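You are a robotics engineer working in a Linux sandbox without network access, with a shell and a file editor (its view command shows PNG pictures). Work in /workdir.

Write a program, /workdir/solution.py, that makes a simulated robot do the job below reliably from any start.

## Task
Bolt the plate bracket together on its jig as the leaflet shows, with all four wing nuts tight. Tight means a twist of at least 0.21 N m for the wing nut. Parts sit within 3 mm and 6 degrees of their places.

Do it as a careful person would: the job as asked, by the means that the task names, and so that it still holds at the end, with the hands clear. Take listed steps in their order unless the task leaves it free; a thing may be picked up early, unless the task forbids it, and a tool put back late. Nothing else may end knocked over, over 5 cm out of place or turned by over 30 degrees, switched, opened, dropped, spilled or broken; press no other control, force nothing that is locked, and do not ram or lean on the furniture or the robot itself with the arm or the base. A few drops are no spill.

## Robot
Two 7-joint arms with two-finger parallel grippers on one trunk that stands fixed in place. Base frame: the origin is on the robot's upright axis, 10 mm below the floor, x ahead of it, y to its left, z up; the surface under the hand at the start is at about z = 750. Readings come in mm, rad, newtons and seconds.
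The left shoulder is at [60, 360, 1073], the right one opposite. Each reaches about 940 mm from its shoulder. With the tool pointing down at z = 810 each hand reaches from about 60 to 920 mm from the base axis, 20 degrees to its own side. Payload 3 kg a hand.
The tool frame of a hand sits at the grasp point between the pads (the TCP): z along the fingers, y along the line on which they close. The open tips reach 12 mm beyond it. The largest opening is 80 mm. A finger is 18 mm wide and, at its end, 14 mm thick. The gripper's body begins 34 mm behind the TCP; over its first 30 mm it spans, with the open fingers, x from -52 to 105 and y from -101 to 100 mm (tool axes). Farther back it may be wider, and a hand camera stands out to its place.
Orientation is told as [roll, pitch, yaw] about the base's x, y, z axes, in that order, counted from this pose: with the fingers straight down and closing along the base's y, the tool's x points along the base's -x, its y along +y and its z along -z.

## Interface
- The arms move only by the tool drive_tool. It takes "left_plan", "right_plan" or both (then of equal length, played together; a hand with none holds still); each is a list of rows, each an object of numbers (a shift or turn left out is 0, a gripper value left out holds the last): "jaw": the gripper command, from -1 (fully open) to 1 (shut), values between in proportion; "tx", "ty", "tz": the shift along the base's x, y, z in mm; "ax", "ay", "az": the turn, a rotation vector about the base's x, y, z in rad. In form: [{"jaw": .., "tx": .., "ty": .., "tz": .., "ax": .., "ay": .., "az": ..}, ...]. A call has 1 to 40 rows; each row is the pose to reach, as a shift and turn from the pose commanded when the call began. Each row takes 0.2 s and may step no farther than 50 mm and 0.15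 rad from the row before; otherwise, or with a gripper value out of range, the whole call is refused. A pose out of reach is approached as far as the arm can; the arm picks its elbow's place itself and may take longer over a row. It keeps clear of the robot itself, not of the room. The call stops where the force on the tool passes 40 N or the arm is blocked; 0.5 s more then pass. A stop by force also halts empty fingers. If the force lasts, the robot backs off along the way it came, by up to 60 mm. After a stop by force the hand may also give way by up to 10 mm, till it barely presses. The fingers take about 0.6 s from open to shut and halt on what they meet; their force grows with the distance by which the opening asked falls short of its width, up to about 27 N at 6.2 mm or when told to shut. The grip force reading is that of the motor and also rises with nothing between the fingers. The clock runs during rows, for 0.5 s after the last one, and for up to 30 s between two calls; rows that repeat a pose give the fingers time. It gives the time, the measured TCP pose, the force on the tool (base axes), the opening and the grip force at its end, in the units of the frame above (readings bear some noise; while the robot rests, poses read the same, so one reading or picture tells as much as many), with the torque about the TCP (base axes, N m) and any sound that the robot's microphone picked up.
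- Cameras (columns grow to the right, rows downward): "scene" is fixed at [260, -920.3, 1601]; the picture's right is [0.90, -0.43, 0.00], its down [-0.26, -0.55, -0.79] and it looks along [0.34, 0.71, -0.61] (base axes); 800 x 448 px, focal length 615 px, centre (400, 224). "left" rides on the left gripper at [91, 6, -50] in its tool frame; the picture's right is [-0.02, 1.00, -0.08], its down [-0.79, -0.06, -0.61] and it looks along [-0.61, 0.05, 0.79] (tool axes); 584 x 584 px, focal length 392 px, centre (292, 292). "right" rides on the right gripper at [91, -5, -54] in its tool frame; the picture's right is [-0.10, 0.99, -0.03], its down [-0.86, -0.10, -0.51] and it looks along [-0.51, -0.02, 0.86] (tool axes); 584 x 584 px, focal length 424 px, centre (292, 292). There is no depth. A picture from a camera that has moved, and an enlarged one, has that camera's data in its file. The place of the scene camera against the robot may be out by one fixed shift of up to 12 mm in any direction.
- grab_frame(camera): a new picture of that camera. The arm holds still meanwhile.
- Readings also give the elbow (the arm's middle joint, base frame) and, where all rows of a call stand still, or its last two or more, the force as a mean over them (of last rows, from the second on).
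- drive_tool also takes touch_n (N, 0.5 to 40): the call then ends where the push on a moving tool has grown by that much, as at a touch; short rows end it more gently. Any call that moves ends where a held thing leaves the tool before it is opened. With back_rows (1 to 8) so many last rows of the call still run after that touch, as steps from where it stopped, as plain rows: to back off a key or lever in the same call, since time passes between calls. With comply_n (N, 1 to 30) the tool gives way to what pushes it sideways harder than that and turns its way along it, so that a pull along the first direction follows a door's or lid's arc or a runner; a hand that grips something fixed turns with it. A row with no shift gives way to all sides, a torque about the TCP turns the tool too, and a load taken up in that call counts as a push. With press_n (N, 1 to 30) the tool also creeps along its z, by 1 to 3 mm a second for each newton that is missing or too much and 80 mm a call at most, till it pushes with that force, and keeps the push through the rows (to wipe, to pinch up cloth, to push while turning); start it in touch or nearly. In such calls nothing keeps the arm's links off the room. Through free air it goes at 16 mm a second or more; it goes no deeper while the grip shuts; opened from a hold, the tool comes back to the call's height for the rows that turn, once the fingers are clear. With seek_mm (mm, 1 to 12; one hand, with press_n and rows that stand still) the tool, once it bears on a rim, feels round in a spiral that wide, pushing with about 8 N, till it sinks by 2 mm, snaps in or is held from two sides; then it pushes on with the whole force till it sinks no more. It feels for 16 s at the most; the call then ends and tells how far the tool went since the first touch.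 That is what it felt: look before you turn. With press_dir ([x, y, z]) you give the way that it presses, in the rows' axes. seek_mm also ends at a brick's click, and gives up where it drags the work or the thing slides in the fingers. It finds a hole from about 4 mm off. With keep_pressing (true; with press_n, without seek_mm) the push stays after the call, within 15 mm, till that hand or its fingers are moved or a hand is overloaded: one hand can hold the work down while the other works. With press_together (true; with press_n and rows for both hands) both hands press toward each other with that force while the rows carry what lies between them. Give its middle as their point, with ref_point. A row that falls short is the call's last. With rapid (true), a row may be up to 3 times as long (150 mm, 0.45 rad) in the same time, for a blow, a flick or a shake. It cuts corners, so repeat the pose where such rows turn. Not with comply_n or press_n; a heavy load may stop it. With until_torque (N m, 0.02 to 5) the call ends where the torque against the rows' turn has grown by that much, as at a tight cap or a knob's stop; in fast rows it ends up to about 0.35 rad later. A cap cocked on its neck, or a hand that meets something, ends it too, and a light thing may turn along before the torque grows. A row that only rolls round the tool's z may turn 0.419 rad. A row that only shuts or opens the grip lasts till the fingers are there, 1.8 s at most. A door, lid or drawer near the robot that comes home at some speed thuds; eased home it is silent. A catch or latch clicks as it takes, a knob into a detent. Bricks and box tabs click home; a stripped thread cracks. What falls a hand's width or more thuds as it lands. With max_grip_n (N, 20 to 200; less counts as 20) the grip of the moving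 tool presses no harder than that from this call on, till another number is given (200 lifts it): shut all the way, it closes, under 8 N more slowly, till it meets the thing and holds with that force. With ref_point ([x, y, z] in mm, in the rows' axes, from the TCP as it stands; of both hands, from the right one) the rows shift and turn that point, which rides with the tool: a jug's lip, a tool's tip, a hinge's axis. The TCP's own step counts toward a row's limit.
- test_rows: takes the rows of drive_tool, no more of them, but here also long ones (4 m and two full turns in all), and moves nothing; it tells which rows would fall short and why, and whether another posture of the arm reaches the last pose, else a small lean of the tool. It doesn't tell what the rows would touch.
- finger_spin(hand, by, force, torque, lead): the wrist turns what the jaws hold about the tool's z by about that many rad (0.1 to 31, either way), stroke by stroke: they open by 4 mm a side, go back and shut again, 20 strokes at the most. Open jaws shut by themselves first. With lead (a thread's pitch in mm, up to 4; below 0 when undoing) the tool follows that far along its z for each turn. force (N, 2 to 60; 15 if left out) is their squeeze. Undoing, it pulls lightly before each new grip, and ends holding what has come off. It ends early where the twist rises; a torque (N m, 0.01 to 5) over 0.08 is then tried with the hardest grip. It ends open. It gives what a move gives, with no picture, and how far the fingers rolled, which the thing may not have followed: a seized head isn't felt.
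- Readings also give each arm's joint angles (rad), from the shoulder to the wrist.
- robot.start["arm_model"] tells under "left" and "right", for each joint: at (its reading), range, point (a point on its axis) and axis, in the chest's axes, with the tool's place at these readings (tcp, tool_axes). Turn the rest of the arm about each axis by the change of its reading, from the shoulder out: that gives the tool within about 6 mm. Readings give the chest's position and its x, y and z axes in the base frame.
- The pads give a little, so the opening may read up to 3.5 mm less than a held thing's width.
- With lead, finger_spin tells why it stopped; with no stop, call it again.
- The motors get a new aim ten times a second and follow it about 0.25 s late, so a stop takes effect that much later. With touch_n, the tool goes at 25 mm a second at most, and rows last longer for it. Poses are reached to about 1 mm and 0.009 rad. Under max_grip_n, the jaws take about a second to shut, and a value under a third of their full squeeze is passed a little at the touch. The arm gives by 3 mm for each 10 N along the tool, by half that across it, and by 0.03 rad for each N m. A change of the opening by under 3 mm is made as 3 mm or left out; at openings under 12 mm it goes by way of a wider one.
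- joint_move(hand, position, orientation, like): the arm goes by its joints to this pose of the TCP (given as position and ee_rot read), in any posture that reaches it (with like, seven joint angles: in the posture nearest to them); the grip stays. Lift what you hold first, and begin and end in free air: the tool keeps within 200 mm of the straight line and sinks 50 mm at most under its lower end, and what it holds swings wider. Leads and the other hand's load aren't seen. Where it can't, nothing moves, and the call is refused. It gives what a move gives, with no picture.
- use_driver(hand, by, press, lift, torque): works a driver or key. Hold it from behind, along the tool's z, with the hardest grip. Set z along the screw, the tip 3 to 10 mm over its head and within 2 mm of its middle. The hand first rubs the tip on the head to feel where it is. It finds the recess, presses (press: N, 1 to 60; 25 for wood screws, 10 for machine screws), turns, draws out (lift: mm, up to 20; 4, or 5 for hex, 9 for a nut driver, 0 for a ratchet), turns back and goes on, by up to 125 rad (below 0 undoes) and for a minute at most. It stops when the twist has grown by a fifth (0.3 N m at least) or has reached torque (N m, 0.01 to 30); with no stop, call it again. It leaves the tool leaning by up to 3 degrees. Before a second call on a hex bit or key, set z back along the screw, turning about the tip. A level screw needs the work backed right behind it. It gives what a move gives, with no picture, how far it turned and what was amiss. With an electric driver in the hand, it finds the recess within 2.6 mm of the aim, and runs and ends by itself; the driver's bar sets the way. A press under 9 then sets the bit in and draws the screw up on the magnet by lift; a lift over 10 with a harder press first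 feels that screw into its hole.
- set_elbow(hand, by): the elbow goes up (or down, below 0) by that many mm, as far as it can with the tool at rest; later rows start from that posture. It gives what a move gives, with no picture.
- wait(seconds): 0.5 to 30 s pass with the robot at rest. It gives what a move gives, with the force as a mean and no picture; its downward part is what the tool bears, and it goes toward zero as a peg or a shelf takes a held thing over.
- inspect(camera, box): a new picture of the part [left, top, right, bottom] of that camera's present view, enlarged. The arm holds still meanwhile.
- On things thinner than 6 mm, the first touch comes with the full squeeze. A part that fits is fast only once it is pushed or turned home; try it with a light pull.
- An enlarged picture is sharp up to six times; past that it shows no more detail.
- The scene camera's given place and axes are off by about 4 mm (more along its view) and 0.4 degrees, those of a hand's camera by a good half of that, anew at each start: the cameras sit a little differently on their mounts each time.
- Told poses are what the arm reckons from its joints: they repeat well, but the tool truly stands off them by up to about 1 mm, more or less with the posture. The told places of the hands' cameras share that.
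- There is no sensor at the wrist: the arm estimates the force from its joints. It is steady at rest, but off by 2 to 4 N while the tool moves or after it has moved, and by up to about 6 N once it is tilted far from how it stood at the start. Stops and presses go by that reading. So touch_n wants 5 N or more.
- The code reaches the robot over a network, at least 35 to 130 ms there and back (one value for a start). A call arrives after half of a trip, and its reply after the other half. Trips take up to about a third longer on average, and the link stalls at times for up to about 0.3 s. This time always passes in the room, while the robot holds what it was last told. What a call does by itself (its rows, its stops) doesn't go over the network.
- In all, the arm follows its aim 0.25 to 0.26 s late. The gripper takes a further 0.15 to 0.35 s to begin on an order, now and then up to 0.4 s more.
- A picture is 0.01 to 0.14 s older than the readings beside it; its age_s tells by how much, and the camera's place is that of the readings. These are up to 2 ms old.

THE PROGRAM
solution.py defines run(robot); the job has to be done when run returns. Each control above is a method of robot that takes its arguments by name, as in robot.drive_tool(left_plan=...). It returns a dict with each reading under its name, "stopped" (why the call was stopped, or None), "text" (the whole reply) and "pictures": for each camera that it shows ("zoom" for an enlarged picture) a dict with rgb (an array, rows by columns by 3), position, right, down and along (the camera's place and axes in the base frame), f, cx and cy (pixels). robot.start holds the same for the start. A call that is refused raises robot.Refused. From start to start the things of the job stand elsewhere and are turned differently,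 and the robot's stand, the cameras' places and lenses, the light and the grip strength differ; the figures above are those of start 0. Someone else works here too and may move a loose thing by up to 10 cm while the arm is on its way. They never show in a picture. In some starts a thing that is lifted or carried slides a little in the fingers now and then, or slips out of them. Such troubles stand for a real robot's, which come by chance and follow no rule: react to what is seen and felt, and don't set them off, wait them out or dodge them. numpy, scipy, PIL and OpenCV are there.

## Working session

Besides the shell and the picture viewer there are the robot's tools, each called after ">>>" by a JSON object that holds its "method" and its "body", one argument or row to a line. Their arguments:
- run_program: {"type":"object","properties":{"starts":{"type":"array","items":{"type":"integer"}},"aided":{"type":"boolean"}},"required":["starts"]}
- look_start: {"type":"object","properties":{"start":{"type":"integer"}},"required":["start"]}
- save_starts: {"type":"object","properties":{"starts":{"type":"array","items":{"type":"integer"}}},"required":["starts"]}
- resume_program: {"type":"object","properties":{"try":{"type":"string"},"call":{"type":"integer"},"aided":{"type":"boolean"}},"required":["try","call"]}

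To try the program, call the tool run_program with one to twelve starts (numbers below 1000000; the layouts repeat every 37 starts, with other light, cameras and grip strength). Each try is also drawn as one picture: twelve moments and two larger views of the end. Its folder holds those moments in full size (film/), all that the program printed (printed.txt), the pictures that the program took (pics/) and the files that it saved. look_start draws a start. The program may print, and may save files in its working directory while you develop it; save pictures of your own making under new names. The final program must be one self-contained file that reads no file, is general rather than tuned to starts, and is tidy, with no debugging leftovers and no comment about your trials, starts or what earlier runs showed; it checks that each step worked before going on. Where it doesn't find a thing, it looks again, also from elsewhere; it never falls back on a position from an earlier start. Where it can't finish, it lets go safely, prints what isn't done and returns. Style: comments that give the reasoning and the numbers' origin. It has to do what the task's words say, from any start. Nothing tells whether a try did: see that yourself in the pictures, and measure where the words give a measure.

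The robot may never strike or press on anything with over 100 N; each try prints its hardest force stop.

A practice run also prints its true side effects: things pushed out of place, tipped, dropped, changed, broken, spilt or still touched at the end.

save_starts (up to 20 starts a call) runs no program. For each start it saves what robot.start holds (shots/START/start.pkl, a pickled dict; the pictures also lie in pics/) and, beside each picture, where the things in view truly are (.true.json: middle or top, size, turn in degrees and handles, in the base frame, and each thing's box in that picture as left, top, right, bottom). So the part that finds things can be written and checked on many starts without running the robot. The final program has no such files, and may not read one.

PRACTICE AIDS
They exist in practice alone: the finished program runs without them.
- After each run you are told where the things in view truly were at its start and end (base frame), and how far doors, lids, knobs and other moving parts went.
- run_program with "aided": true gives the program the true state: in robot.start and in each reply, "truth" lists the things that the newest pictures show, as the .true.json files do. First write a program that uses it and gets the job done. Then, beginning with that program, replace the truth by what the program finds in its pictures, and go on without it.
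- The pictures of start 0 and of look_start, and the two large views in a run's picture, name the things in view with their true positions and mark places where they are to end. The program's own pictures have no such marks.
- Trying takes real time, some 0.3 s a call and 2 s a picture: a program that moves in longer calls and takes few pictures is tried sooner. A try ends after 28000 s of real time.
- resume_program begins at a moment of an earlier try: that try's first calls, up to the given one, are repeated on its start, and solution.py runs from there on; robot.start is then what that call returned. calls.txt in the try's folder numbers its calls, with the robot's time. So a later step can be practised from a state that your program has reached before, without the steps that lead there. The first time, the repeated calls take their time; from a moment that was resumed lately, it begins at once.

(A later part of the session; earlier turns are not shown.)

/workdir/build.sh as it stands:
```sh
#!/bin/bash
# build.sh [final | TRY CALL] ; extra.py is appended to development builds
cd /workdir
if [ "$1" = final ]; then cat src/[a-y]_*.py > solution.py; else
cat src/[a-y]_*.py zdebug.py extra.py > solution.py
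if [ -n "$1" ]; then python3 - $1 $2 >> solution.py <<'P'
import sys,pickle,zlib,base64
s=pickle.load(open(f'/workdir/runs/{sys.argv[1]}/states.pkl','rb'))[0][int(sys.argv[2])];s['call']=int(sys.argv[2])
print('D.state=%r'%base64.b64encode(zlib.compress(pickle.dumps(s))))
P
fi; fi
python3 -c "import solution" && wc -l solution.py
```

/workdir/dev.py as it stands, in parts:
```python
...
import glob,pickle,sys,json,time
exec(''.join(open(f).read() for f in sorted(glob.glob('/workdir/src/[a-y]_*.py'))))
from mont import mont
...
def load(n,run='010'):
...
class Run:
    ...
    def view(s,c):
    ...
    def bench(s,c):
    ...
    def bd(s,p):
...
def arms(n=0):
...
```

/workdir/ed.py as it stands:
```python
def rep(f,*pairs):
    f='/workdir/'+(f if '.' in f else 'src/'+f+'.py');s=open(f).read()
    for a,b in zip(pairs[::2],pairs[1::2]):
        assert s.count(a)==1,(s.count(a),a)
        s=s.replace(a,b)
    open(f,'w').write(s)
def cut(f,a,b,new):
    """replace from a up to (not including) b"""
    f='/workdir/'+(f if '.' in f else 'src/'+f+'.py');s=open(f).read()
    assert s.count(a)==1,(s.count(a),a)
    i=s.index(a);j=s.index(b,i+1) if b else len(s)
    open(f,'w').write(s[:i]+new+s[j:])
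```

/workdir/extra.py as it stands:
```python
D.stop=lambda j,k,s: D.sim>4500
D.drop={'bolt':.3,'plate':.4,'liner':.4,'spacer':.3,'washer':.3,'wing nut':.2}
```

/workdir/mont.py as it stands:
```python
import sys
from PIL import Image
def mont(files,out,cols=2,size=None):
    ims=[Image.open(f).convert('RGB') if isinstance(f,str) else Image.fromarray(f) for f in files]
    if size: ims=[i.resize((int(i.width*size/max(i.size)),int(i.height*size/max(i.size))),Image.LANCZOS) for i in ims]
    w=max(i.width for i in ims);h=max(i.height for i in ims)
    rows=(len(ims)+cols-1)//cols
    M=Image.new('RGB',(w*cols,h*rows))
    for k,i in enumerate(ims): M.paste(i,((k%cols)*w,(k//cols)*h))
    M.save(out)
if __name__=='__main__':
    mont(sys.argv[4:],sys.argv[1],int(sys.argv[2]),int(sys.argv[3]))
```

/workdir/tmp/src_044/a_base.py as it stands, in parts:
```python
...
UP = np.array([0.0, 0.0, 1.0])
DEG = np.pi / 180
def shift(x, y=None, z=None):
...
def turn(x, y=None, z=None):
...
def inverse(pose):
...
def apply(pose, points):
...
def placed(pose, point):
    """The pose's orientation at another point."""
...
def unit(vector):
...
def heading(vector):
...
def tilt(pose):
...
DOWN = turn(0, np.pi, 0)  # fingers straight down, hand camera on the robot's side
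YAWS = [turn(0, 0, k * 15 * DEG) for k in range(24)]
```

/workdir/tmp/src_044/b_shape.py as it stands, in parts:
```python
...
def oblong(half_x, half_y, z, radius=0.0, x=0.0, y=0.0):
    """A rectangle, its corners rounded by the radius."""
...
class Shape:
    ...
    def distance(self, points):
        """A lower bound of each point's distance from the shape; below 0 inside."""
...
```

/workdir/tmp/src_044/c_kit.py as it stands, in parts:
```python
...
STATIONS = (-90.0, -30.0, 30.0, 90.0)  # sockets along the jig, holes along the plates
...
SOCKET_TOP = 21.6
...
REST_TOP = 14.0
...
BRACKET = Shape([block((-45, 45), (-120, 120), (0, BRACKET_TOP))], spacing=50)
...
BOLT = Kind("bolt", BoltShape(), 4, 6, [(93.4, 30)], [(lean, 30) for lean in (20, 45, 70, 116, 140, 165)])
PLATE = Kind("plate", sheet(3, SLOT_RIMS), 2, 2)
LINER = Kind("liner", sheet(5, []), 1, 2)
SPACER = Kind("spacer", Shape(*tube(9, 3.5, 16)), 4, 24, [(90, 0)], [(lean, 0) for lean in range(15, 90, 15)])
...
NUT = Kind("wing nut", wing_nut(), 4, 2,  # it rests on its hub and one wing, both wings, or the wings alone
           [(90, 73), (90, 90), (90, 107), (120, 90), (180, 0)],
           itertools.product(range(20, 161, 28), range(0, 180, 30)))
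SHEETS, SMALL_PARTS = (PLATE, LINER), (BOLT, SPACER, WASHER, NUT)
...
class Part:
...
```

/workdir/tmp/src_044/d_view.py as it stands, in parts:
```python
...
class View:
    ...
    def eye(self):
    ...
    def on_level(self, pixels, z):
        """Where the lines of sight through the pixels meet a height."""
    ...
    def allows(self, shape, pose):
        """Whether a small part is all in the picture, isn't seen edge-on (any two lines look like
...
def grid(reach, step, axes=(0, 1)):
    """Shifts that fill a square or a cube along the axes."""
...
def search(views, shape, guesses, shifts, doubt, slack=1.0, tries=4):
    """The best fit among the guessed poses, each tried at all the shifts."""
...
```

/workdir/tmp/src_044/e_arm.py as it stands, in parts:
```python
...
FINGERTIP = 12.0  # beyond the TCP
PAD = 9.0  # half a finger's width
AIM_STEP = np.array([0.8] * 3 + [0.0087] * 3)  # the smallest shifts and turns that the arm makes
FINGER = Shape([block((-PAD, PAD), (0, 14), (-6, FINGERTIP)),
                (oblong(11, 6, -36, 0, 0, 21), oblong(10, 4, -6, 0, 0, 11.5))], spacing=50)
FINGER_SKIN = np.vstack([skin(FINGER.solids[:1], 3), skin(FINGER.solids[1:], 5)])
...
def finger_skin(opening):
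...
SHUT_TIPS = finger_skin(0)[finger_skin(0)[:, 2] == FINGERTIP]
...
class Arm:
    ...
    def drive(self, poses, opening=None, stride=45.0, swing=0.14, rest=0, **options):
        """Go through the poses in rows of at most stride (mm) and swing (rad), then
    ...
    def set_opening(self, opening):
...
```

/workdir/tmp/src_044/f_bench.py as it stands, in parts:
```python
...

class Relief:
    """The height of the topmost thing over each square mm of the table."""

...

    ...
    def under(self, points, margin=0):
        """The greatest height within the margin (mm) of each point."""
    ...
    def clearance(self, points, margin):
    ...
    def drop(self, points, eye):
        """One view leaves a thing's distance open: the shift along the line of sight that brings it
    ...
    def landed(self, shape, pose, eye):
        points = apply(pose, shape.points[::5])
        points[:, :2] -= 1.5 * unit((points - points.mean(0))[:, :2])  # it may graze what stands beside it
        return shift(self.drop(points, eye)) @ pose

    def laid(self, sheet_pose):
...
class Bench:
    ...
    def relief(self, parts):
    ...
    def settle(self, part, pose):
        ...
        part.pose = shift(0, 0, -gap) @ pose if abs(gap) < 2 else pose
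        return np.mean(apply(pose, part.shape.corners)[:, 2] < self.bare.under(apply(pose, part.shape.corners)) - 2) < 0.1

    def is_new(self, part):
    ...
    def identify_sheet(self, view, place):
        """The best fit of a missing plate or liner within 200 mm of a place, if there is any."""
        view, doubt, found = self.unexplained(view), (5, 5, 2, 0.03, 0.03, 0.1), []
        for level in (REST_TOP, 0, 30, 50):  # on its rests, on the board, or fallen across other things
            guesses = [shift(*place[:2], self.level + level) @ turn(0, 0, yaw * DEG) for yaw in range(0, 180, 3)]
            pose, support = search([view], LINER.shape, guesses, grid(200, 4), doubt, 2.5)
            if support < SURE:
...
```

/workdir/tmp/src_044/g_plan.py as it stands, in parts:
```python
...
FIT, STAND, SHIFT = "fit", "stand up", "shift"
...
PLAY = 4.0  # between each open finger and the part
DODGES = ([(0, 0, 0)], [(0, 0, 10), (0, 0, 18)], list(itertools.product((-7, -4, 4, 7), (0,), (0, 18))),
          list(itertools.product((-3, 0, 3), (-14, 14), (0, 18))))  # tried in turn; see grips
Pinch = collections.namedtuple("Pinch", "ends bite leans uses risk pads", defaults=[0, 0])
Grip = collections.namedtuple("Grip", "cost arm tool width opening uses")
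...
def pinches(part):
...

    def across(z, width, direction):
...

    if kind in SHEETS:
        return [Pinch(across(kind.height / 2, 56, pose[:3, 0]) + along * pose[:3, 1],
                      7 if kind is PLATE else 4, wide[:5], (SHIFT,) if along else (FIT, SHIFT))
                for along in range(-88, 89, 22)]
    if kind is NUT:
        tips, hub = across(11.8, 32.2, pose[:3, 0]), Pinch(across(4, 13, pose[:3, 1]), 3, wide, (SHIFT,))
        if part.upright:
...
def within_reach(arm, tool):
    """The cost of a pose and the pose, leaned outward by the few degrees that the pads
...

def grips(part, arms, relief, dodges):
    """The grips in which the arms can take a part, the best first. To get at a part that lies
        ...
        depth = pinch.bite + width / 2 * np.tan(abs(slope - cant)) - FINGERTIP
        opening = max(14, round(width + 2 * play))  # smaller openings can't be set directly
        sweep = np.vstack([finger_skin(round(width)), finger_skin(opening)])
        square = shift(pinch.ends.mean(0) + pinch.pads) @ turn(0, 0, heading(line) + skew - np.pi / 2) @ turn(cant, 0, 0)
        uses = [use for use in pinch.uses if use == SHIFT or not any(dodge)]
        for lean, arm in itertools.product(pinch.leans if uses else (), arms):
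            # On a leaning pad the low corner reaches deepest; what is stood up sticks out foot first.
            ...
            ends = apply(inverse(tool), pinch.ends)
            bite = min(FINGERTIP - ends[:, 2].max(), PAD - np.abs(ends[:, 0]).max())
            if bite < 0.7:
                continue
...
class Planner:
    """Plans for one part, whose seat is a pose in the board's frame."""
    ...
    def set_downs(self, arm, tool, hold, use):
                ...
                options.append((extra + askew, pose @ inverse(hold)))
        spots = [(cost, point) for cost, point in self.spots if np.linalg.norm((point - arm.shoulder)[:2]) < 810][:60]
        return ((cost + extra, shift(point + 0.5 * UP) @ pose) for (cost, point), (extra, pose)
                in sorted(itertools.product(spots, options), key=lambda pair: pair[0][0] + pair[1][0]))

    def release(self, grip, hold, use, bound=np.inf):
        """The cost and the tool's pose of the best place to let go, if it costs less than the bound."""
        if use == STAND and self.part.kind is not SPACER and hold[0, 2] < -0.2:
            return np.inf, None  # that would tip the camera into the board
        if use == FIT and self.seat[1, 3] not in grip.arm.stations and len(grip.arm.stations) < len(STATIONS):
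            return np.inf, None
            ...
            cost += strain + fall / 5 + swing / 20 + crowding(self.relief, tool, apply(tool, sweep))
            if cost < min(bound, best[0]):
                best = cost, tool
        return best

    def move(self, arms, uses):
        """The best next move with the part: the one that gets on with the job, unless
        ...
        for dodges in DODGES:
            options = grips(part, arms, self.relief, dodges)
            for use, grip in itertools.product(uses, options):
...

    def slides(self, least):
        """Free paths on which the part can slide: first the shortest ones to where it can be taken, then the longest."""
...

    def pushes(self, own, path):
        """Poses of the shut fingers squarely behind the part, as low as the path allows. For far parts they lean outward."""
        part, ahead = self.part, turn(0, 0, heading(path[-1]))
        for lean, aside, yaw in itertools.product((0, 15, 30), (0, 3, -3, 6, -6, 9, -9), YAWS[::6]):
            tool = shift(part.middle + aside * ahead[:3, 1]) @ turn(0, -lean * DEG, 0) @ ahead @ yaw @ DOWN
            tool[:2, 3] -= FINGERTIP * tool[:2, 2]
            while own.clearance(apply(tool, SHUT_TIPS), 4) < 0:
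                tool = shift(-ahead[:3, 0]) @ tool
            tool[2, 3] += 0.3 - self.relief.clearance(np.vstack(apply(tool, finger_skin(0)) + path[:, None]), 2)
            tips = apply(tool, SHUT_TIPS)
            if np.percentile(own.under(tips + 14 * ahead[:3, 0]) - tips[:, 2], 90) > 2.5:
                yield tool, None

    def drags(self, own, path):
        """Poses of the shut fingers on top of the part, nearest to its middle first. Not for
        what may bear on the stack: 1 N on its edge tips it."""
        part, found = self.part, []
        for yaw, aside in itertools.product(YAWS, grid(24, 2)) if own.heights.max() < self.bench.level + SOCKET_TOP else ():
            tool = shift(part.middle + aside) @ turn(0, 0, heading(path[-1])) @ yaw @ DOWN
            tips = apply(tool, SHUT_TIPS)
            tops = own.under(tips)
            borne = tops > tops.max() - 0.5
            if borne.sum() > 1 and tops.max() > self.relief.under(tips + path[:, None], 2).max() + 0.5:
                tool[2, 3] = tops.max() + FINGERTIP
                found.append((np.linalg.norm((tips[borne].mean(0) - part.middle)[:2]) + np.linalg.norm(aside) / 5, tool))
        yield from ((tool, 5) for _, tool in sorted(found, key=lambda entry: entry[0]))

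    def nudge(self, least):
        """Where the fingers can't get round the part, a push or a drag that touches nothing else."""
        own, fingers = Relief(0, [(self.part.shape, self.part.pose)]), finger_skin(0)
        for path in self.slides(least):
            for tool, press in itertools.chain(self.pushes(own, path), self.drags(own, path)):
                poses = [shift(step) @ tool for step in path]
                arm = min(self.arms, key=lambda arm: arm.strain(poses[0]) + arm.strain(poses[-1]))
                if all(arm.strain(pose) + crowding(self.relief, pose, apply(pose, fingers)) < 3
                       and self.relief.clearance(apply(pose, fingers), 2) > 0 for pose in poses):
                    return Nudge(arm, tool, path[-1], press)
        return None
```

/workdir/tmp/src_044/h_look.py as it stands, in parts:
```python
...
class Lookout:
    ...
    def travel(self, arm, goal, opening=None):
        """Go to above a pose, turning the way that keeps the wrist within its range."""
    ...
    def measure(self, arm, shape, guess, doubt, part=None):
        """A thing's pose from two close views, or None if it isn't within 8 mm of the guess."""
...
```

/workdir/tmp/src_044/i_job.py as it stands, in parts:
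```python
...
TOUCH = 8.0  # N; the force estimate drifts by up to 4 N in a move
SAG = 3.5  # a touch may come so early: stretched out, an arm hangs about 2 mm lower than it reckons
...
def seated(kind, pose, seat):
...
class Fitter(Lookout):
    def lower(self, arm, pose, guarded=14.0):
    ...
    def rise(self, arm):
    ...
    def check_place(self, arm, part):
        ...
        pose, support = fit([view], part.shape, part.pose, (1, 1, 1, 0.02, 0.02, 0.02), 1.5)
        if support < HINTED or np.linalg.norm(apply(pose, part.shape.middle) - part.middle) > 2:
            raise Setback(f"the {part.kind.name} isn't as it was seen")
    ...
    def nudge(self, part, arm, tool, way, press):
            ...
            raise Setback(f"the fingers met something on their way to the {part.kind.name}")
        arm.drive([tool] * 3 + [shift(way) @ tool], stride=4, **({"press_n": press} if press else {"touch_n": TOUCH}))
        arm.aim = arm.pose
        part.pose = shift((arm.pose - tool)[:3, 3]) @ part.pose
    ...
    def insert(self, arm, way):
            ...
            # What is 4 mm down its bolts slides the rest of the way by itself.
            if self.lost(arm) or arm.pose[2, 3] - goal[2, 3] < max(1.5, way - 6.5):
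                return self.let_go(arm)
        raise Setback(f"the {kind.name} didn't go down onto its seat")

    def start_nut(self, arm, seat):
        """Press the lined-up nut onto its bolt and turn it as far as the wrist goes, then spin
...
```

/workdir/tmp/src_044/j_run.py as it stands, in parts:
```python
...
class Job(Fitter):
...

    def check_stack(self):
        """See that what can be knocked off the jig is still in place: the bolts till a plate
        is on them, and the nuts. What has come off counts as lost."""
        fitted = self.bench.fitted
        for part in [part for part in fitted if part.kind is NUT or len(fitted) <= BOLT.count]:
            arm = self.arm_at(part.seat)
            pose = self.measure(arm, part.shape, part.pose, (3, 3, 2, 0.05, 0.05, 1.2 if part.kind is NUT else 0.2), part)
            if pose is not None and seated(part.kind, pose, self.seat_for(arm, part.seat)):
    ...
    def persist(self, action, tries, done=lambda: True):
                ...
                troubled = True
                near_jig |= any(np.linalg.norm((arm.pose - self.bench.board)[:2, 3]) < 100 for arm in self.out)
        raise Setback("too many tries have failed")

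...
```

```bash
cd /workdir && cat > tmp/e.py <<'E'
import sys;sys.path.insert(0,'/workdir')
from ed import *
# 1 settle
rep('f_bench','''class Relief:
''','''def drawn_in(points):
    """A part's points, moved 2 mm toward its middle as seen from above: it may touch what stands beside it."""
    return points - 2 * unit((points - points.mean(0)) * (1, 1, 0))


class Relief:
''','''        points = apply(pose, shape.points[::5])
        points[:, :2] -= 1.5 * unit((points - points.mean(0))[:, :2])  # it may graze what stands beside it
        return shift(self.drop(points, eye)) @ pose
''','''        return shift(self.drop(drawn_in(apply(pose, shape.points[::5])), eye)) @ pose
''','''        return np.mean(apply(pose, part.shape.corners)[:, 2] < self.bare.under(apply(pose, part.shape.corners)) - 2) < 0.1
''','''        corners = drawn_in(apply(pose, part.shape.corners))
        return np.mean(corners[:, 2] < self.bare.under(corners) - 2.5) < 0.15
''')
# 5 steep sheets
cut('f_bench','        for level in (REST_TOP, 0, 30, 50):','            pose, support = search([view], LINER','''        # On its rests, on the board, fallen across other things, or leaning on them with one long edge down.
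        for level, slant in ((REST_TOP, 0), (0, 0), (30, 0), (50, 0), (16, 35), (24, 60), (28, 80)):
            guesses = [shift(*place[:2], self.level + level) @ turn(0, 0, yaw * DEG) @ turn(0, slant * DEG, 0)
                       for yaw in range(0, 360 if slant else 180, 3)]
''')
# 2 pads, cants
rep('e_arm','''PAD = 9.0  # half a finger's width
''','''PAD_TOP = -6.0  # above it the finger steps back
PAD = 9.0  # half a finger's width
''','''(0, 14), (-6, FINGERTIP)),''','''(0, 14), (PAD_TOP, FINGERTIP)),''','oblong(10, 4, -6, 0, 0, 11.5)','oblong(10, 4, PAD_TOP, 0, 0, 11.5)')
rep('g_plan','''            bite = min(FINGERTIP - ends[:, 2].max(), PAD - np.abs(ends[:, 0]).max())
''','''            bite = min(FINGERTIP - ends[:, 2].max(), ends[:, 2].min() - PAD_TOP - 2, PAD - np.abs(ends[:, 0]).max())
''','''DODGES = ([(0, 0, 0)], [(0, 0, 10), (0, 0, 18)], list(itertools.product((-7, -4, 4, 7), (0,), (0, 18))),
          list(itertools.product((-3, 0, 3), (-14, 14), (0, 18))))  # tried in turn; see grips
''','''DODGES = ([(0, 0, 0)], [(0, 0, 8), (0, 0, 13), (0, 0, 18), (0, 0, 24)],  # tried in turn; see grips
          list(itertools.product((-7, -4, 4, 7), (0,), (0, 18))), list(itertools.product((-3, 0, 3), (-14, 14), (0, 18))))
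LEANS = [np.eye(4)] + [turn(yaw[:3, 0] * lean * DEG) for lean in (15, 30) for yaw in YAWS[::6]]
''',
'''def grips(part, arms, relief, dodges):''','''def grips(part, arms, relief, dodges, wanted=(FIT, STAND, SHIFT)):''',
'''        uses = [use for use in pinch.uses if use == SHIFT or not any(dodge)]
''','''        # Stood up the other way round, a part would tip the camera into the board.
        backward = part.kind is not SPACER and square[:3, 0] @ part.pose[:3, 2] > 0.2
        uses = [use for use in pinch.uses if use in wanted and (use == SHIFT or not any(dodge))
                and not (use == STAND and backward)]
''',
'''        if use == STAND and self.part.kind is not SPACER and hold[0, 2] < -0.2:
            return np.inf, None  # that would tip the camera into the board
''','',
'''            options = grips(part, arms, self.relief, dodges)''','''            options = grips(part, arms, self.relief, dodges, uses)''',
# 4
'''        spots = [(cost, point) for cost, point in self.spots if np.linalg.norm((point - arm.shoulder)[:2]) < 810][:60]
''','''        least = 60 if use == SHIFT and self.part.staged else 0  # where it lies now has proved no good
        spots = [(cost, point) for cost, point in self.spots if np.linalg.norm((point - arm.shoulder)[:2]) < 810
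                 and np.linalg.norm(point - self.part.middle) > least][:60]
''',
'''            if cost < min(bound, best[0]):
                best = cost, tool
        return best
''','''            if cost < min(bound, best[0]) and use == SHIFT and self.part.kind is BOLT and not self.part.upright:
                # To stand a bolt up the hand leans, and its camera then needs room low over the board.
                cost += 3 * (not grips(Part(BOLT, tool @ hold, 1), self.arms, self.relief, DODGES[0], [STAND]))
            if cost < min(bound, best[0]):
                best = cost, tool
        return best
''')
cut('g_plan','    def pushes(self, own, path):','                poses = [shift(step) @ tool for step in path]','''    def pushes(self, own, path):
        """Poses of the shut fingers squarely behind the part, as low as the path allows."""
        part, ahead = self.part, turn(0, 0, heading(path[-1]))
        for lean, aside, yaw in itertools.product(LEANS, (0, 3, -3, 6, -6, 9, -9), YAWS[::6]):
            tool = shift(part.middle + aside * ahead[:3, 1]) @ lean @ ahead @ yaw @ DOWN
            tool[:2, 3] -= FINGERTIP * tool[:2, 2]
            while own.clearance(apply(tool, SHUT_TIPS), 4) < 0:
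                tool = shift(-ahead[:3, 0]) @ tool
            tool[2, 3] += 0.3 - self.relief.clearance(np.vstack(apply(tool, finger_skin(0)) + path[:, None]), 2)
            tips = apply(tool, SHUT_TIPS)
            if np.percentile(own.under(tips + 14 * ahead[:3, 0]) - tips[:, 2], 90) > 2.5:
                yield tool, None

    def drags(self, own):
        """Poses of the shut fingers on top of the part, those that bear nearest to its middle first.
        Not for what may lie on the stack: 1 N on its edge tips it."""
        part, asides, found = self.part, grid(24, 2), []
        for lean, yaw in itertools.product(LEANS, YAWS) if own.heights.max() < self.bench.level + SOCKET_TOP else ():
            tool = placed(self.bench.board, part.middle) @ lean @ yaw @ DOWN @ shift(0, 0, -FINGERTIP)
            tips, fingers = (apply(tool, points) + asides[:, None] for points in (SHUT_TIPS, finger_skin(0)))
            sunk = own.under(tips) - tips[..., 2]
            lifts = sunk.max(1)
            borne = sunk > lifts[:, None] - 0.5
            free = (borne.sum(1) > 1) & (lifts > (self.relief.under(fingers, 2) - fingers[..., 2]).max(1) + 0.5)
            contacts = np.mean(tips - part.middle, 1, where=borne[..., None])
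            costs = np.where(free, np.hypot(*contacts.T[:2]) + np.hypot(*asides.T[:2]) / 5 + 10 * tilt(lean), np.inf)
            if free.any():
                found.append((costs.min(), shift((asides + np.outer(lifts, UP))[costs.argmin()]) @ tool))
        return [(tool, 5) for _, tool in sorted(found, key=lambda entry: entry[0])]

    def nudge(self, least):
        """Where the fingers can't get round the part, a push or a drag that touches nothing else."""
        own, fingers = Relief(0, [(self.part.shape, self.part.pose)]), finger_skin(0)
        drags = self.drags(own)
        for path in self.slides(least):
            for tool, press in itertools.chain(self.pushes(own, path), drags):
''')
rep('i_job','''np.linalg.norm(apply(pose, part.shape.middle) - part.middle) > 2:''','''np.linalg.norm(apply(pose, part.shape.middle) - part.middle) > 2 + part.shape.radius / 60:''',
'''        arm.drive([tool] * 3 + [shift(way) @ tool], stride=4, **({"press_n": press} if press else {"touch_n": TOUCH}))
''','''        feel = {"press_n": press, "press_dir": [0, 0, -1]} if press else {"touch_n": TOUCH}
        arm.drive([tool] * 3 + [shift(way) @ tool], stride=4, **feel)
''','''            if self.lost(arm) or arm.pose[2, 3] - goal[2, 3] < max(1.5, way - 6.5):
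''','''            if self.lost(arm) or arm.pose[2, 3] - goal[2, 3] < max(1.5, way - 6.5):
                if seek and kind is BOLT:  # the search goes on a little after the head is in, and cocks the bolt
                    arm.aim = arm.pose
                    arm.drive([goal], stride=2, rest=1)
''')
E
python3 tmp/e.py; ./build.sh; python3 t13.py 044_start191:475:wash 044_start193:230:liner 044_start195:285:liner 044_start188:263:bolt 044_start190:263:bolt
cat > t17.py <<'E'
from dev import *
R=Run('044_start193');b=R.bench(264);b.loose=[p for p in b.loose if p.kind is not LINER]
for c in (283,289,291,297,299):
    if c not in R.P: continue
    v=R.view(c);t=time.time();p=b.identify_sheet(v,v.on_level((292,292),b.level));print(c,p and (p.kind.name,R.bd(p.pose),p.support),time.time()-t)
    if p and p.support>.7: q=p
b.loose.append(q);A=arms(8 if os.path.exists('shots/8') else 0);pl=Planner(b,A,q,shift(0,0,24.6));t=time.time();m=pl.move(A,(FIT,STAND,SHIFT));print(m.cost,time.time()-t);d=pl.nudge(0)
print('  drag',d and (d.arm.side,d.press,R.bd(d.tool),(d.way@b.board[:3,:3]).round()),'%.1fs'%(time.time()-t))
E
python3 t17.py
```

```text
2268 solution.py
044_start191 [-54.4 -85.6   0.9] t3.7 y0.9
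  move None 4.3s
  drag ('left', 5, '[-61.6 -85.8  14.8] t165.0 y-0.0', array([-40.,  -1.,  -0.])) 30.6s
044_start193 [  0.1 137.8  13.3] t28.2 y64.1
  move None 5.8s
  drag ('left', None, '[-19.   98.4  37.2] t180.0 y12.7', array([ 9., 18.,  0.])) 6.3s
044_start195 [-20.7 166.7  10.5] t19.5 y55.0
  move ('shift', np.float64(3.7), array([-1.1, 22.1,  6.6]), array([-0.09, -0.11, -0.99])) 1.1s
  drag ('left', None, '[79.4 93.4 22.3] t180.0 y-12.1', array([-16.,  12.,  -0.])) 8.1s
044_start188 [104.6 -54.2   0. ] t0.2 y24.2
  move ('fit', np.float64(0.4), array([-0.4,  0.3, 37. ]), array([ 0.1 , -0.03, -0.99])) 0.8s
  drag ('left', None, '[124.7 -59.3  14.8] t165.0 y-86.0', array([-20.,   2.,  -0.])) 137.7s
044_start188 [-86.1 -12.2   5.3] t93.0 y-102.5
  move ('shift', np.float64(5.4), array([-4.2,  6.8, 19. ]), array([ 0., -0., -1.])) 2.5s
  drag ('left', 5, '[-86.1 -34.8  19.4] t180.0 y88.9', array([19.,  5.,  0.])) 13.8s
044_start188 [ -21.1 -193.8    5.2] t92.7 y-163.9
  move ('shift', np.float64(21.3), array([-6.1,  3.4,  1.7]), array([ 0.,  0., -1.])) 4.2s
  drag ('left', None, '[ -44.5 -180.8   12.3] t179.9 y-27.3', array([  5., -19.,   0.])) 13.8s
044_start190 [-161.3  159.1    5.5] t93.8 y174.8
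  move ('shift', np.float64(21.6), array([-6. ,  3.5,  1.5]), array([ 0., -0., -1.])) 6.5s
  drag ('left', None, '[-178.1  180.7   12.3] t180.0 y-37.8', array([ -3., -20.,   0.])) 32.2s
283 ('liner', '[  8.1 135.8  24.1] t85.7 y-110.6', np.float64(0.7328148402892554)) 14.491507530212402
289 None 14.693317413330078
inf 0.009636402130126953
  drag ('left', None, '[118.8  92.   12.3] t180.0 y12.7', array([-19.,   7.,  -0.])) 12.2s
```

```bash
cd /workdir && cat > tmp/e.py <<'E'
import sys;sys.path.insert(0,'/workdir')
from ed import *
cut('g_plan','''        return [Pinch(across(kind.height / 2, 56''','    if kind is NUT:\n        tips, hub','''        edges = across(kind.height / 2, 56, pose[:3, 0])
        faces = across(kind.height / 2, kind.height, pose[:3, 2]) + 21 * np.sign(pose[2, 0]) * pose[:3, 0]  # if on edge
        return [Pinch(ends + along * pose[:3, 1], 7 if kind is PLATE else 4, wide[:5],
                      (SHIFT,) if along or ends is faces else (FIT, SHIFT))
                for along in range(-88, 89, 22) for ends in (edges, faces)]
''')
rep('g_plan','''        opening = max(14, round(width + 2 * play))  # smaller openings can't be set directly
''','''        # Openings under 14 mm can't be set directly, and a sheet's face may slant between the fingers.
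        opening = max(30 if part.kind in SHEETS else 14, round(width + 2 * play))
''')
E
python3 tmp/e.py; python3 t17.py; python3 - <<'E'
import pickle
for n in (193,191,195): print([k for k in sorted(pickle.load(open(f'/workdir/runs/044_start{n}/states.pkl','rb'))[0]) if 200<k<480][-14:])
E
echo "D.stop=lambda j,k,s: k is SPACER" > extra.py; ./build.sh 044_start193 292
```

```text
283 ('liner', '[  8.1 135.8  24.1] t85.7 y-110.6', np.float64(0.7328148402892554)) 13.72644853591919
289 None 13.289674997329712
4.2380477232883935 0.2895472049713135
  drag ('left', None, '[118.8  92.   12.3] t180.0 y12.7', array([-19.,   7.,  -0.])) 11.6s
[208, 230, 247, 264, 292, 303, 314, 325, 336, 347, 362, 377, 388, 399]
[275, 279, 297, 315, 333, 352, 372, 391, 410, 425, 440, 455, 465, 475]
[243, 261, 285, 302, 315, 328, 346, 363, 376, 395, 408, 421, 430, 439]
2271 solution.py
```

>>> {"method": "resume_program", "body": {
  "try": "044_start193",
  "call": 292,
  "aided": true
}}

```text
start 193: the program ran to its end; ended at 778 s after 80 calls; force stops 0; side effects: none; picture: runs/045_start193/film.png
truly, at the start (base frame, mm): slim bracket plate middle [520.0, 70.0, 761.0], turned -96.0 degrees; grey felt liner middle [640.0, 263.0, 762.0], turned 5.0 degrees; slim bracket plate middle [647.0, 366.0, 761.0], turned 12.0 degrees; long bolt middle [748.0, -147.0, 756.0], turned -170.0 degrees; white spacer middle [439.0, 63.0, 753.0], turned -133.0 degrees; wide washer middle [552.0, -105.0, 756.0], turned 98.0 degrees; long bolt middle [622.0, -250.0, 765.0], turned 86.0 degrees; white spacer middle [398.0, -275.0, 753.0], turned 162.0 degrees; wide washer middle [546.0, -162.0, 756.0], turned -112.0 degrees; long bolt middle [550.0, -310.0, 765.0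], turned 52.0 degrees; white spacer middle [379.0, -188.0, 745.0], turned -105.0 degrees; wide washer middle [540.0, -221.0, 756.0], turned -107.0 degrees; long bolt middle [544.0, -333.0, 756.0], turned -116.0 degrees; white spacer middle [470.0, -83.0, 753.0], turned 77.0 degrees; wide washer middle [534.0, -277.0, 756.0], turned -87.0 degrees; wing nut middle [404.0, -116.0, 744.0], turned 33.0 degrees
truly, at the end (base frame, mm): slim bracket plate middle [654.0, 54.0, 769.0], turned -96.0 degrees; grey felt liner middle [655.0, 55.0, 773.0], turned -96.0 degrees; slim bracket plate middle [647.0, 366.0, 761.0], turned 12.0 degrees; long bolt middle [645.0, -34.0, 783.0], turned -157.0 degrees; white spacer middle [439.0, 63.0, 753.0], turned -133.0 degrees; wide washer middle [552.0, -105.0, 756.0], turned 98.0 degrees; long bolt middle [652.0, 25.0, 783.0], turned 83.0 degrees; white spacer middle [398.0, -275.0, 753.0], turned 162.0 degrees; wide washer middle [546.0, -162.0, 756.0], turned -112.0 degrees; long bolt middle [658.0, 85.0, 783.0], turned 23.0 degrees; white spacer middle [379.0, -188.0, 745.0], turned -105.0 degrees; wide washer middle [540.0, -221.0, 756.0], turned -107.0 degrees; long bolt middle [664.0, 145.0, 783.0], turned -97.0 degrees; white spacer middle [470.0, -83.0, 753.0], turned 77.0 degrees; wide washer middle [534.0, -277.0, 756.0], turned -87.0 degrees; wing nut middle [404.0, -116.0, 744.0], turned 33.0 degrees
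[372] fitted 6 real 478 MB 382
```

```bash
cd /workdir && cat > tmp/e.py <<'E'
import sys;sys.path.insert(0,'/workdir')
from ed import *
rep('j_run','''        fitted = self.bench.fitted
        for part in [part for part in fitted if part.kind is NUT''','''        fitted = self.bench.fitted
        if sum(part.kind is PLATE for part in fitted) == 1:
            self.right_stack()
        for part in [part for part in fitted if part.kind is NUT''',
'''    def check_stack(self):
''','''    def right_stack(self):
        """Till the top plate stiffens it, a knock can leave the stack tipped over in the shallow
        sockets. Fingers that close round a bolt's end, without gripping, stand it up again."""
        bench = self.bench
        top = [part for part in bench.fitted if part.kind in SHEETS][-1]
        arm = self.arm_at(top.seat)
        seat = self.seat_for(arm, top.seat)
        for y in STATIONS[1:3]:
            pose = self.measure(arm, top.shape, top.pose, (3, 3, 3, 0.1, 0.1, 0.03), top)
            if pose is not None and seated(top.kind, pose, seat):
                return
            over = arm.stations[y] @ shift(0, 0, 40 + FINGERTIP)  # tipped by 45 degrees, a bolt's end is 45 mm high
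            strain, tool = min((within_reach(arm, over @ yaw @ DOWN) for yaw in YAWS[6::12]), key=lambda entry: entry[0])
            if np.isinf(strain) or bench.relief(bench.loose).under(tool[:3, 3] + grid(40, 4)).max() > bench.level + 35:
                return
            self.travel(arm, tool, 80)
            if self.lower(arm, tool, 25) < SAG:
                for opening in np.linspace(56, 14 if bench.fitted[-1] is top else 22, 6):
                    arm.set_opening(opening)
                arm.set_opening(70)
            self.rise(arm)

    def check_stack(self):
''',
'''                near_jig |= any(np.linalg.norm((arm.pose - self.bench.board)[:2, 3]) < 100 for arm in self.out)
''','''                places = [inverse(self.bench.board) @ arm.pose for arm in self.out]
                near_jig |= any(BRACKET.distance(place[None, :3, 3])[0] < 100 for place in places)
''')
E
python3 tmp/e.py; cat > extra.py <<'E'
D.stop=lambda j,k,s: k is SPACER
_adv=Job.advance
def adv(j):
    if not hasattr(D,'once'): D.once=1;j.check_stack()
    return _adv(j)
Job.advance=adv
E
./build.sh 044_start195 302
```

```text
2301 solution.py
```

>>> {"method": "resume_program", "body": {
  "try": "044_start195",
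  "call": 302,
  "aided": true
}}

```text
start 195: the program ran to its end; ended at 1205 s after 265 calls; force stops 0; side effects: none; picture: runs/046_start195/film.png
truly, at the start (base frame, mm): slim bracket plate middle [609.0, 149.0, 760.0], turned 87.0 degrees; grey felt liner middle [710.0, 348.0, 761.0], turned 155.0 degrees; slim bracket plate middle [722.0, 453.0, 760.0], turned 167.0 degrees; long bolt middle [541.0, 79.0, 764.0], turned -51.0 degrees; white spacer middle [823.0, -151.0, 753.0], turned 63.0 degrees; wide washer middle [650.0, -24.0, 756.0], turned 69.0 degrees; long bolt middle [770.0, -63.0, 764.0], turned -179.0 degrees; white spacer middle [818.0, -203.0, 753.0], turned -117.0 degrees; wide washer middle [648.0, -81.0, 756.0], turned 104.0 degrees; long bolt middle [667.0, 32.0, 764.0], turned -121.0 degrees; white spacer middle [829.0, 154.0, 753.0], turned 4.0 degrees; wide washer middle [645.0, -139.0, 756.0], turned 99.0 degrees; long bolt middle [693.0, -61.0, 764.0], turned -32.0 degrees; white spacer middle [601.0, -238.0, 753.0], turned 82.0 degrees; wide washer middle [642.0, -197.0, 756.0], turned 90.0 degrees; wing nut middle [521.0, -120.0, 751.0], turned -12.0 degrees
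truly, at the end (base frame, mm): slim bracket plate middle [725.0, 136.0, 775.0], turned 87.0 degrees; grey felt liner middle [743.0, 142.0, 797.0], turned 88.0 degrees; slim bracket plate middle [722.0, 453.0, 760.0], turned 167.0 degrees; long bolt middle [718.0, 103.0, 778.0], turned -82.0 degrees; white spacer middle [823.0, -151.0, 753.0], turned 63.0 degrees; wide washer middle [650.0, -24.0, 756.0], turned 69.0 degrees; long bolt middle [732.0, 226.0, 774.0], turned 124.0 degrees; white spacer middle [818.0, -203.0, 753.0], turned -117.0 degrees; wide washer middle [648.0, -81.0, 756.0], turned 104.0 degrees; white spacer middle [830.0, 154.0, 753.0], turned 4.0 degrees; wide washer middle [645.0, -139.0, 756.0], turned 99.0 degrees; long bolt middle [729.0, 166.0, 774.0], turned -56.0 degrees; white spacer middle [601.0, -238.0, 753.0], turned 82.0 degrees; wide washer middle [642.0, -197.0, 756.0], turned 90.0 degrees; wing nut middle [523.0, -120.0, 751.0], turned -12.0 degrees; wing nut middle [847.0, -56.0, 743.0], turned -71.0 degrees
[565] Not finished: too many tries have failed. Parts still to fit: {'liner': 1, 'spacer': 4, 'plate': 1, 'washer': 4, 'wing nut': 4}. Wing nuts tight: 0 of 4.
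[567] fitted 5 real 1022 MB 355
```

```bash
cd /workdir && W=135 ./lg 046 195 300 372 "see_jig\|choose\|survey" | head -24; ./tr 046 195 314 330 | cut -c1-120; cd runs/046_start195; ls d03[0-5]*.jpg | tr '\n' ' '
```

```text
309 check_stack 
314 measure -> left [-5.7 -2.9 26.84] t35.3 y-0.3 [0.57]
317 lower -> -0.5 L [-0.8 -30.2 51.62] lean0 roll-73
329 measure -> left None [0.13]
332 lower -> 0.4 L [-0.9 29.7 52.02] lean0 roll-78
340 move -> fit liner at [-24.9 162.8 11.49] t1.2 y53.1 cost 1.2 grip 0.4 L [-24.9 162.8 21.62] lean0 roll-35
344 measure -> left [-24.9 162.6 12.72] t1.3 y53.1 [0.87]
344 move -> fit liner at [-24.9 162.6 11.6 ] t1.3 y53.1 cost 1.2 grip 0.4 L [-24.8 162.6 21.75] lean0 roll-35
348 lower -> 0.0 L [-24.8 162.6 21.75] lean0 roll-35
351 pick -> w 55.4 hold [0.0 -0.0 10.25]
353 check_hold -> [0.9 0.1 -1.83] [0.3 0.1 -0.1 ] [0.97]
354 line_up -> part at [-0.6 0.0 58.65] t0.1 y0.1 [0.97]
355 . {'touch_n': 8.0} F [3.3, -0.5, 2.2] T [0.04, 0.32, 0.13] w 55.4 at [0.2 -0.7 59.38] ['stopped in row 6 (left hand): the force on 
356 . {'touch_n': 8.0} F [0.7, 1.8, 3.9] T [-0.16, -0.03, -0.09] w 55.4 at [-0.0 -0.8 59.18] ['stopped in row 3 (left hand): the force 
356 lower -> 22.3 L [-1.1 -1.0 36.82] lean2 roll-75
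359 fit -> ['[-1.3 -0.2 27.95] t0.8 y0.6'] [0.21]
363 measure -> left [0.1 -0.8 50.14] t22.3 y0.5 [0.88]
363 move -> shift liner at [0.1 -0.8 50.14] t22.3 y0.5 cost 20.0 grip 0.0 L [-1.5 -0.8 55.87] lean13 roll-75
367 lower -> -0.3 L [-1.5 -0.8 55.87] lean13 roll-75
370 pick -> w 54.8 hold [0.6 0.4 5.84]
371 check_hold -> [0.2 0.1 -0.49] [-0.5 -0. -0.02] [0.96]
315 614.9 l at [-0.3 -30.3 91.2] r-73 err [-0.6 0.1 -0.2] [0.3 -0.2 -0.1] F [0.9 1. -1.5] 0.06 w 80.0 
316 615.9 l at [-0.4 -30.3 76.5] r-73 err [-0.5 0.1 0.1] [0.3 -0.1 -0.1] F [-0.3 1.4 -0.4] -0.02 w 80.0 
317 618.2 l at [-0.5 -30.2 51.1] r-73 err [-0.4 -0. 0.5] [0.3 -0.2 -0.1] F [0.3 -0.3 1. ] 0.19 w 80.0 
318 619.8 l at [-0.5 -30.2 51.1] r-73 err [-0.4 -0. 0.5] [0.3 -0.2 -0.1] F [0.2 -0.2 1.3] 0.18 w 56.0 
319 621.3 l at [-0.5 -30.2 51.1] r-73 err [-0.4 -0. 0.5] [0.3 -0.2 -0.1] F [0.3 -0.2 1.3] 0.18 w 47.8 
320 622.9 l at [-0.5 -30.2 51.1] r-73 err [-0.4 -0. 0.5] [0.3 -0.2 -0.1] F [-0.1 0.1 1.1] 0.18 w 38.9 
321 624.4 l at [-0.2 -29.7 51.5] r-73 err [-0.7 -0.5 0.1] [0.3 -0.1 -0.1] F [1.5 3.6 3. ] 0.08 w 31.6 
322 625.8 l at [-0.6 -30.6 51.5] r-73 err [-0.2 0.4 0.1] [0.3 -0.1 -0.1] F [-2. 3.2 1.6] 0.09 w 22.6 
323 627.1 l at [-0.3 -30.4 51.8] r-73 err [-0.6 0.2 -0.2] [0.3 -0.1 -0.1] F [-0.4 2.2 1.9] 0.15 w 14.8 
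324 628.9 l at [-0.1 -30.6 51.7] r-73 err [-0.7 0.4 -0.1] [0.3 -0.3 -0.1] F [-0.8 1.4 1.2] 0.17 w 70.2 
325 630.5 l at [-0.4 -29.5 91.3] r-73 err [-0.5 -0.7 -0.3] [0.3 -0.1 -0.1] F [0.9 0.3 0.3] -0.06 w 70.2 
326 632.5 l at [-4.9 -17.4 226.7] r-88 err [-0.5 0.1 0.1] [0.1 0.1 -0.3] F [-0.2 0.1 0.5] 0.04 w 70.2 
328 637.3 l at [-48.1 -5.4 226.4] r32 err [-0.1 0.4 0.4] [0.1 0.2 0. ] F [2.1 0.5 0.3] 0.14 w 70.2 
330 642.0 l at [-0.6 29.3 90.5] r-78 err [-0.3 0.5 0.5] [0.1 0.2 -0.2] F [-0.4 1.4 1. ] 0.03 w 80.0 
d0306.jpg d0309.jpg d0312.jpg d0314.jpg d0327.jpg d0329.jpg d0342.jpg d0344.jpg d0346.jpg d0353.jpg d0359.jpg 
```

```bash
cd /workdir && ls && wc -l src/*.py && cat extra.py && cat build.sh
```

```text
build.sh
dev.py
e1.py
e2.py
e3.py
e4.py
e5.py
e6.py
e7.py
e8.py
ed.py
extra.py
lg
lib0.py
m1.py
mont.py
ortho.py
p1.py
pics
runs
shots
slips.py
solution.py
src
st.py
start0
t1.py
t10.py
t11.py
t12.py
t13.py
t14.py
t15.py
t16.py
t17.py
t2.py
t3.py
t4.py
t5.py
t6.py
t7.py
t8.py
t9.py
tmp
tr
x0.py
x1.py
zdebug.py
    85 src/a_base.py
    89 src/b_shape.py
   156 src/c_kit.py
   294 src/d_view.py
   200 src/e_arm.py
   235 src/f_bench.py
   302 src/g_plan.py
   297 src/h_look.py
   278 src/i_job.py
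   224 src/j_run.py
  2160 total
D.stop=lambda j,k,s: k is SPACER
_adv=Job.advance
def adv(j):
    if not hasattr(D,'once'): D.once=1;j.check_stack()
    return _adv(j)
Job.advance=adv
#!/bin/bash
# build.sh [final | TRY CALL] ; extra.py is appended to development builds
cd /workdir
if [ "$1" = final ]; then cat src/[a-y]_*.py > solution.py; else
cat src/[a-y]_*.py zdebug.py extra.py > solution.py
if [ -n "$1" ]; then python3 - $1 $2 >> solution.py <<'P'
import sys,pickle,zlib,base64
s=pickle.load(open(f'/workdir/runs/{sys.argv[1]}/states.pkl','rb'))[0][int(sys.argv[2])];s['call']=int(sys.argv[2])
print('D.state=%r'%base64.b64encode(zlib.compress(pickle.dumps(s))))
P
fi; fi
python3 -c "import solution" && wc -l solution.py
```

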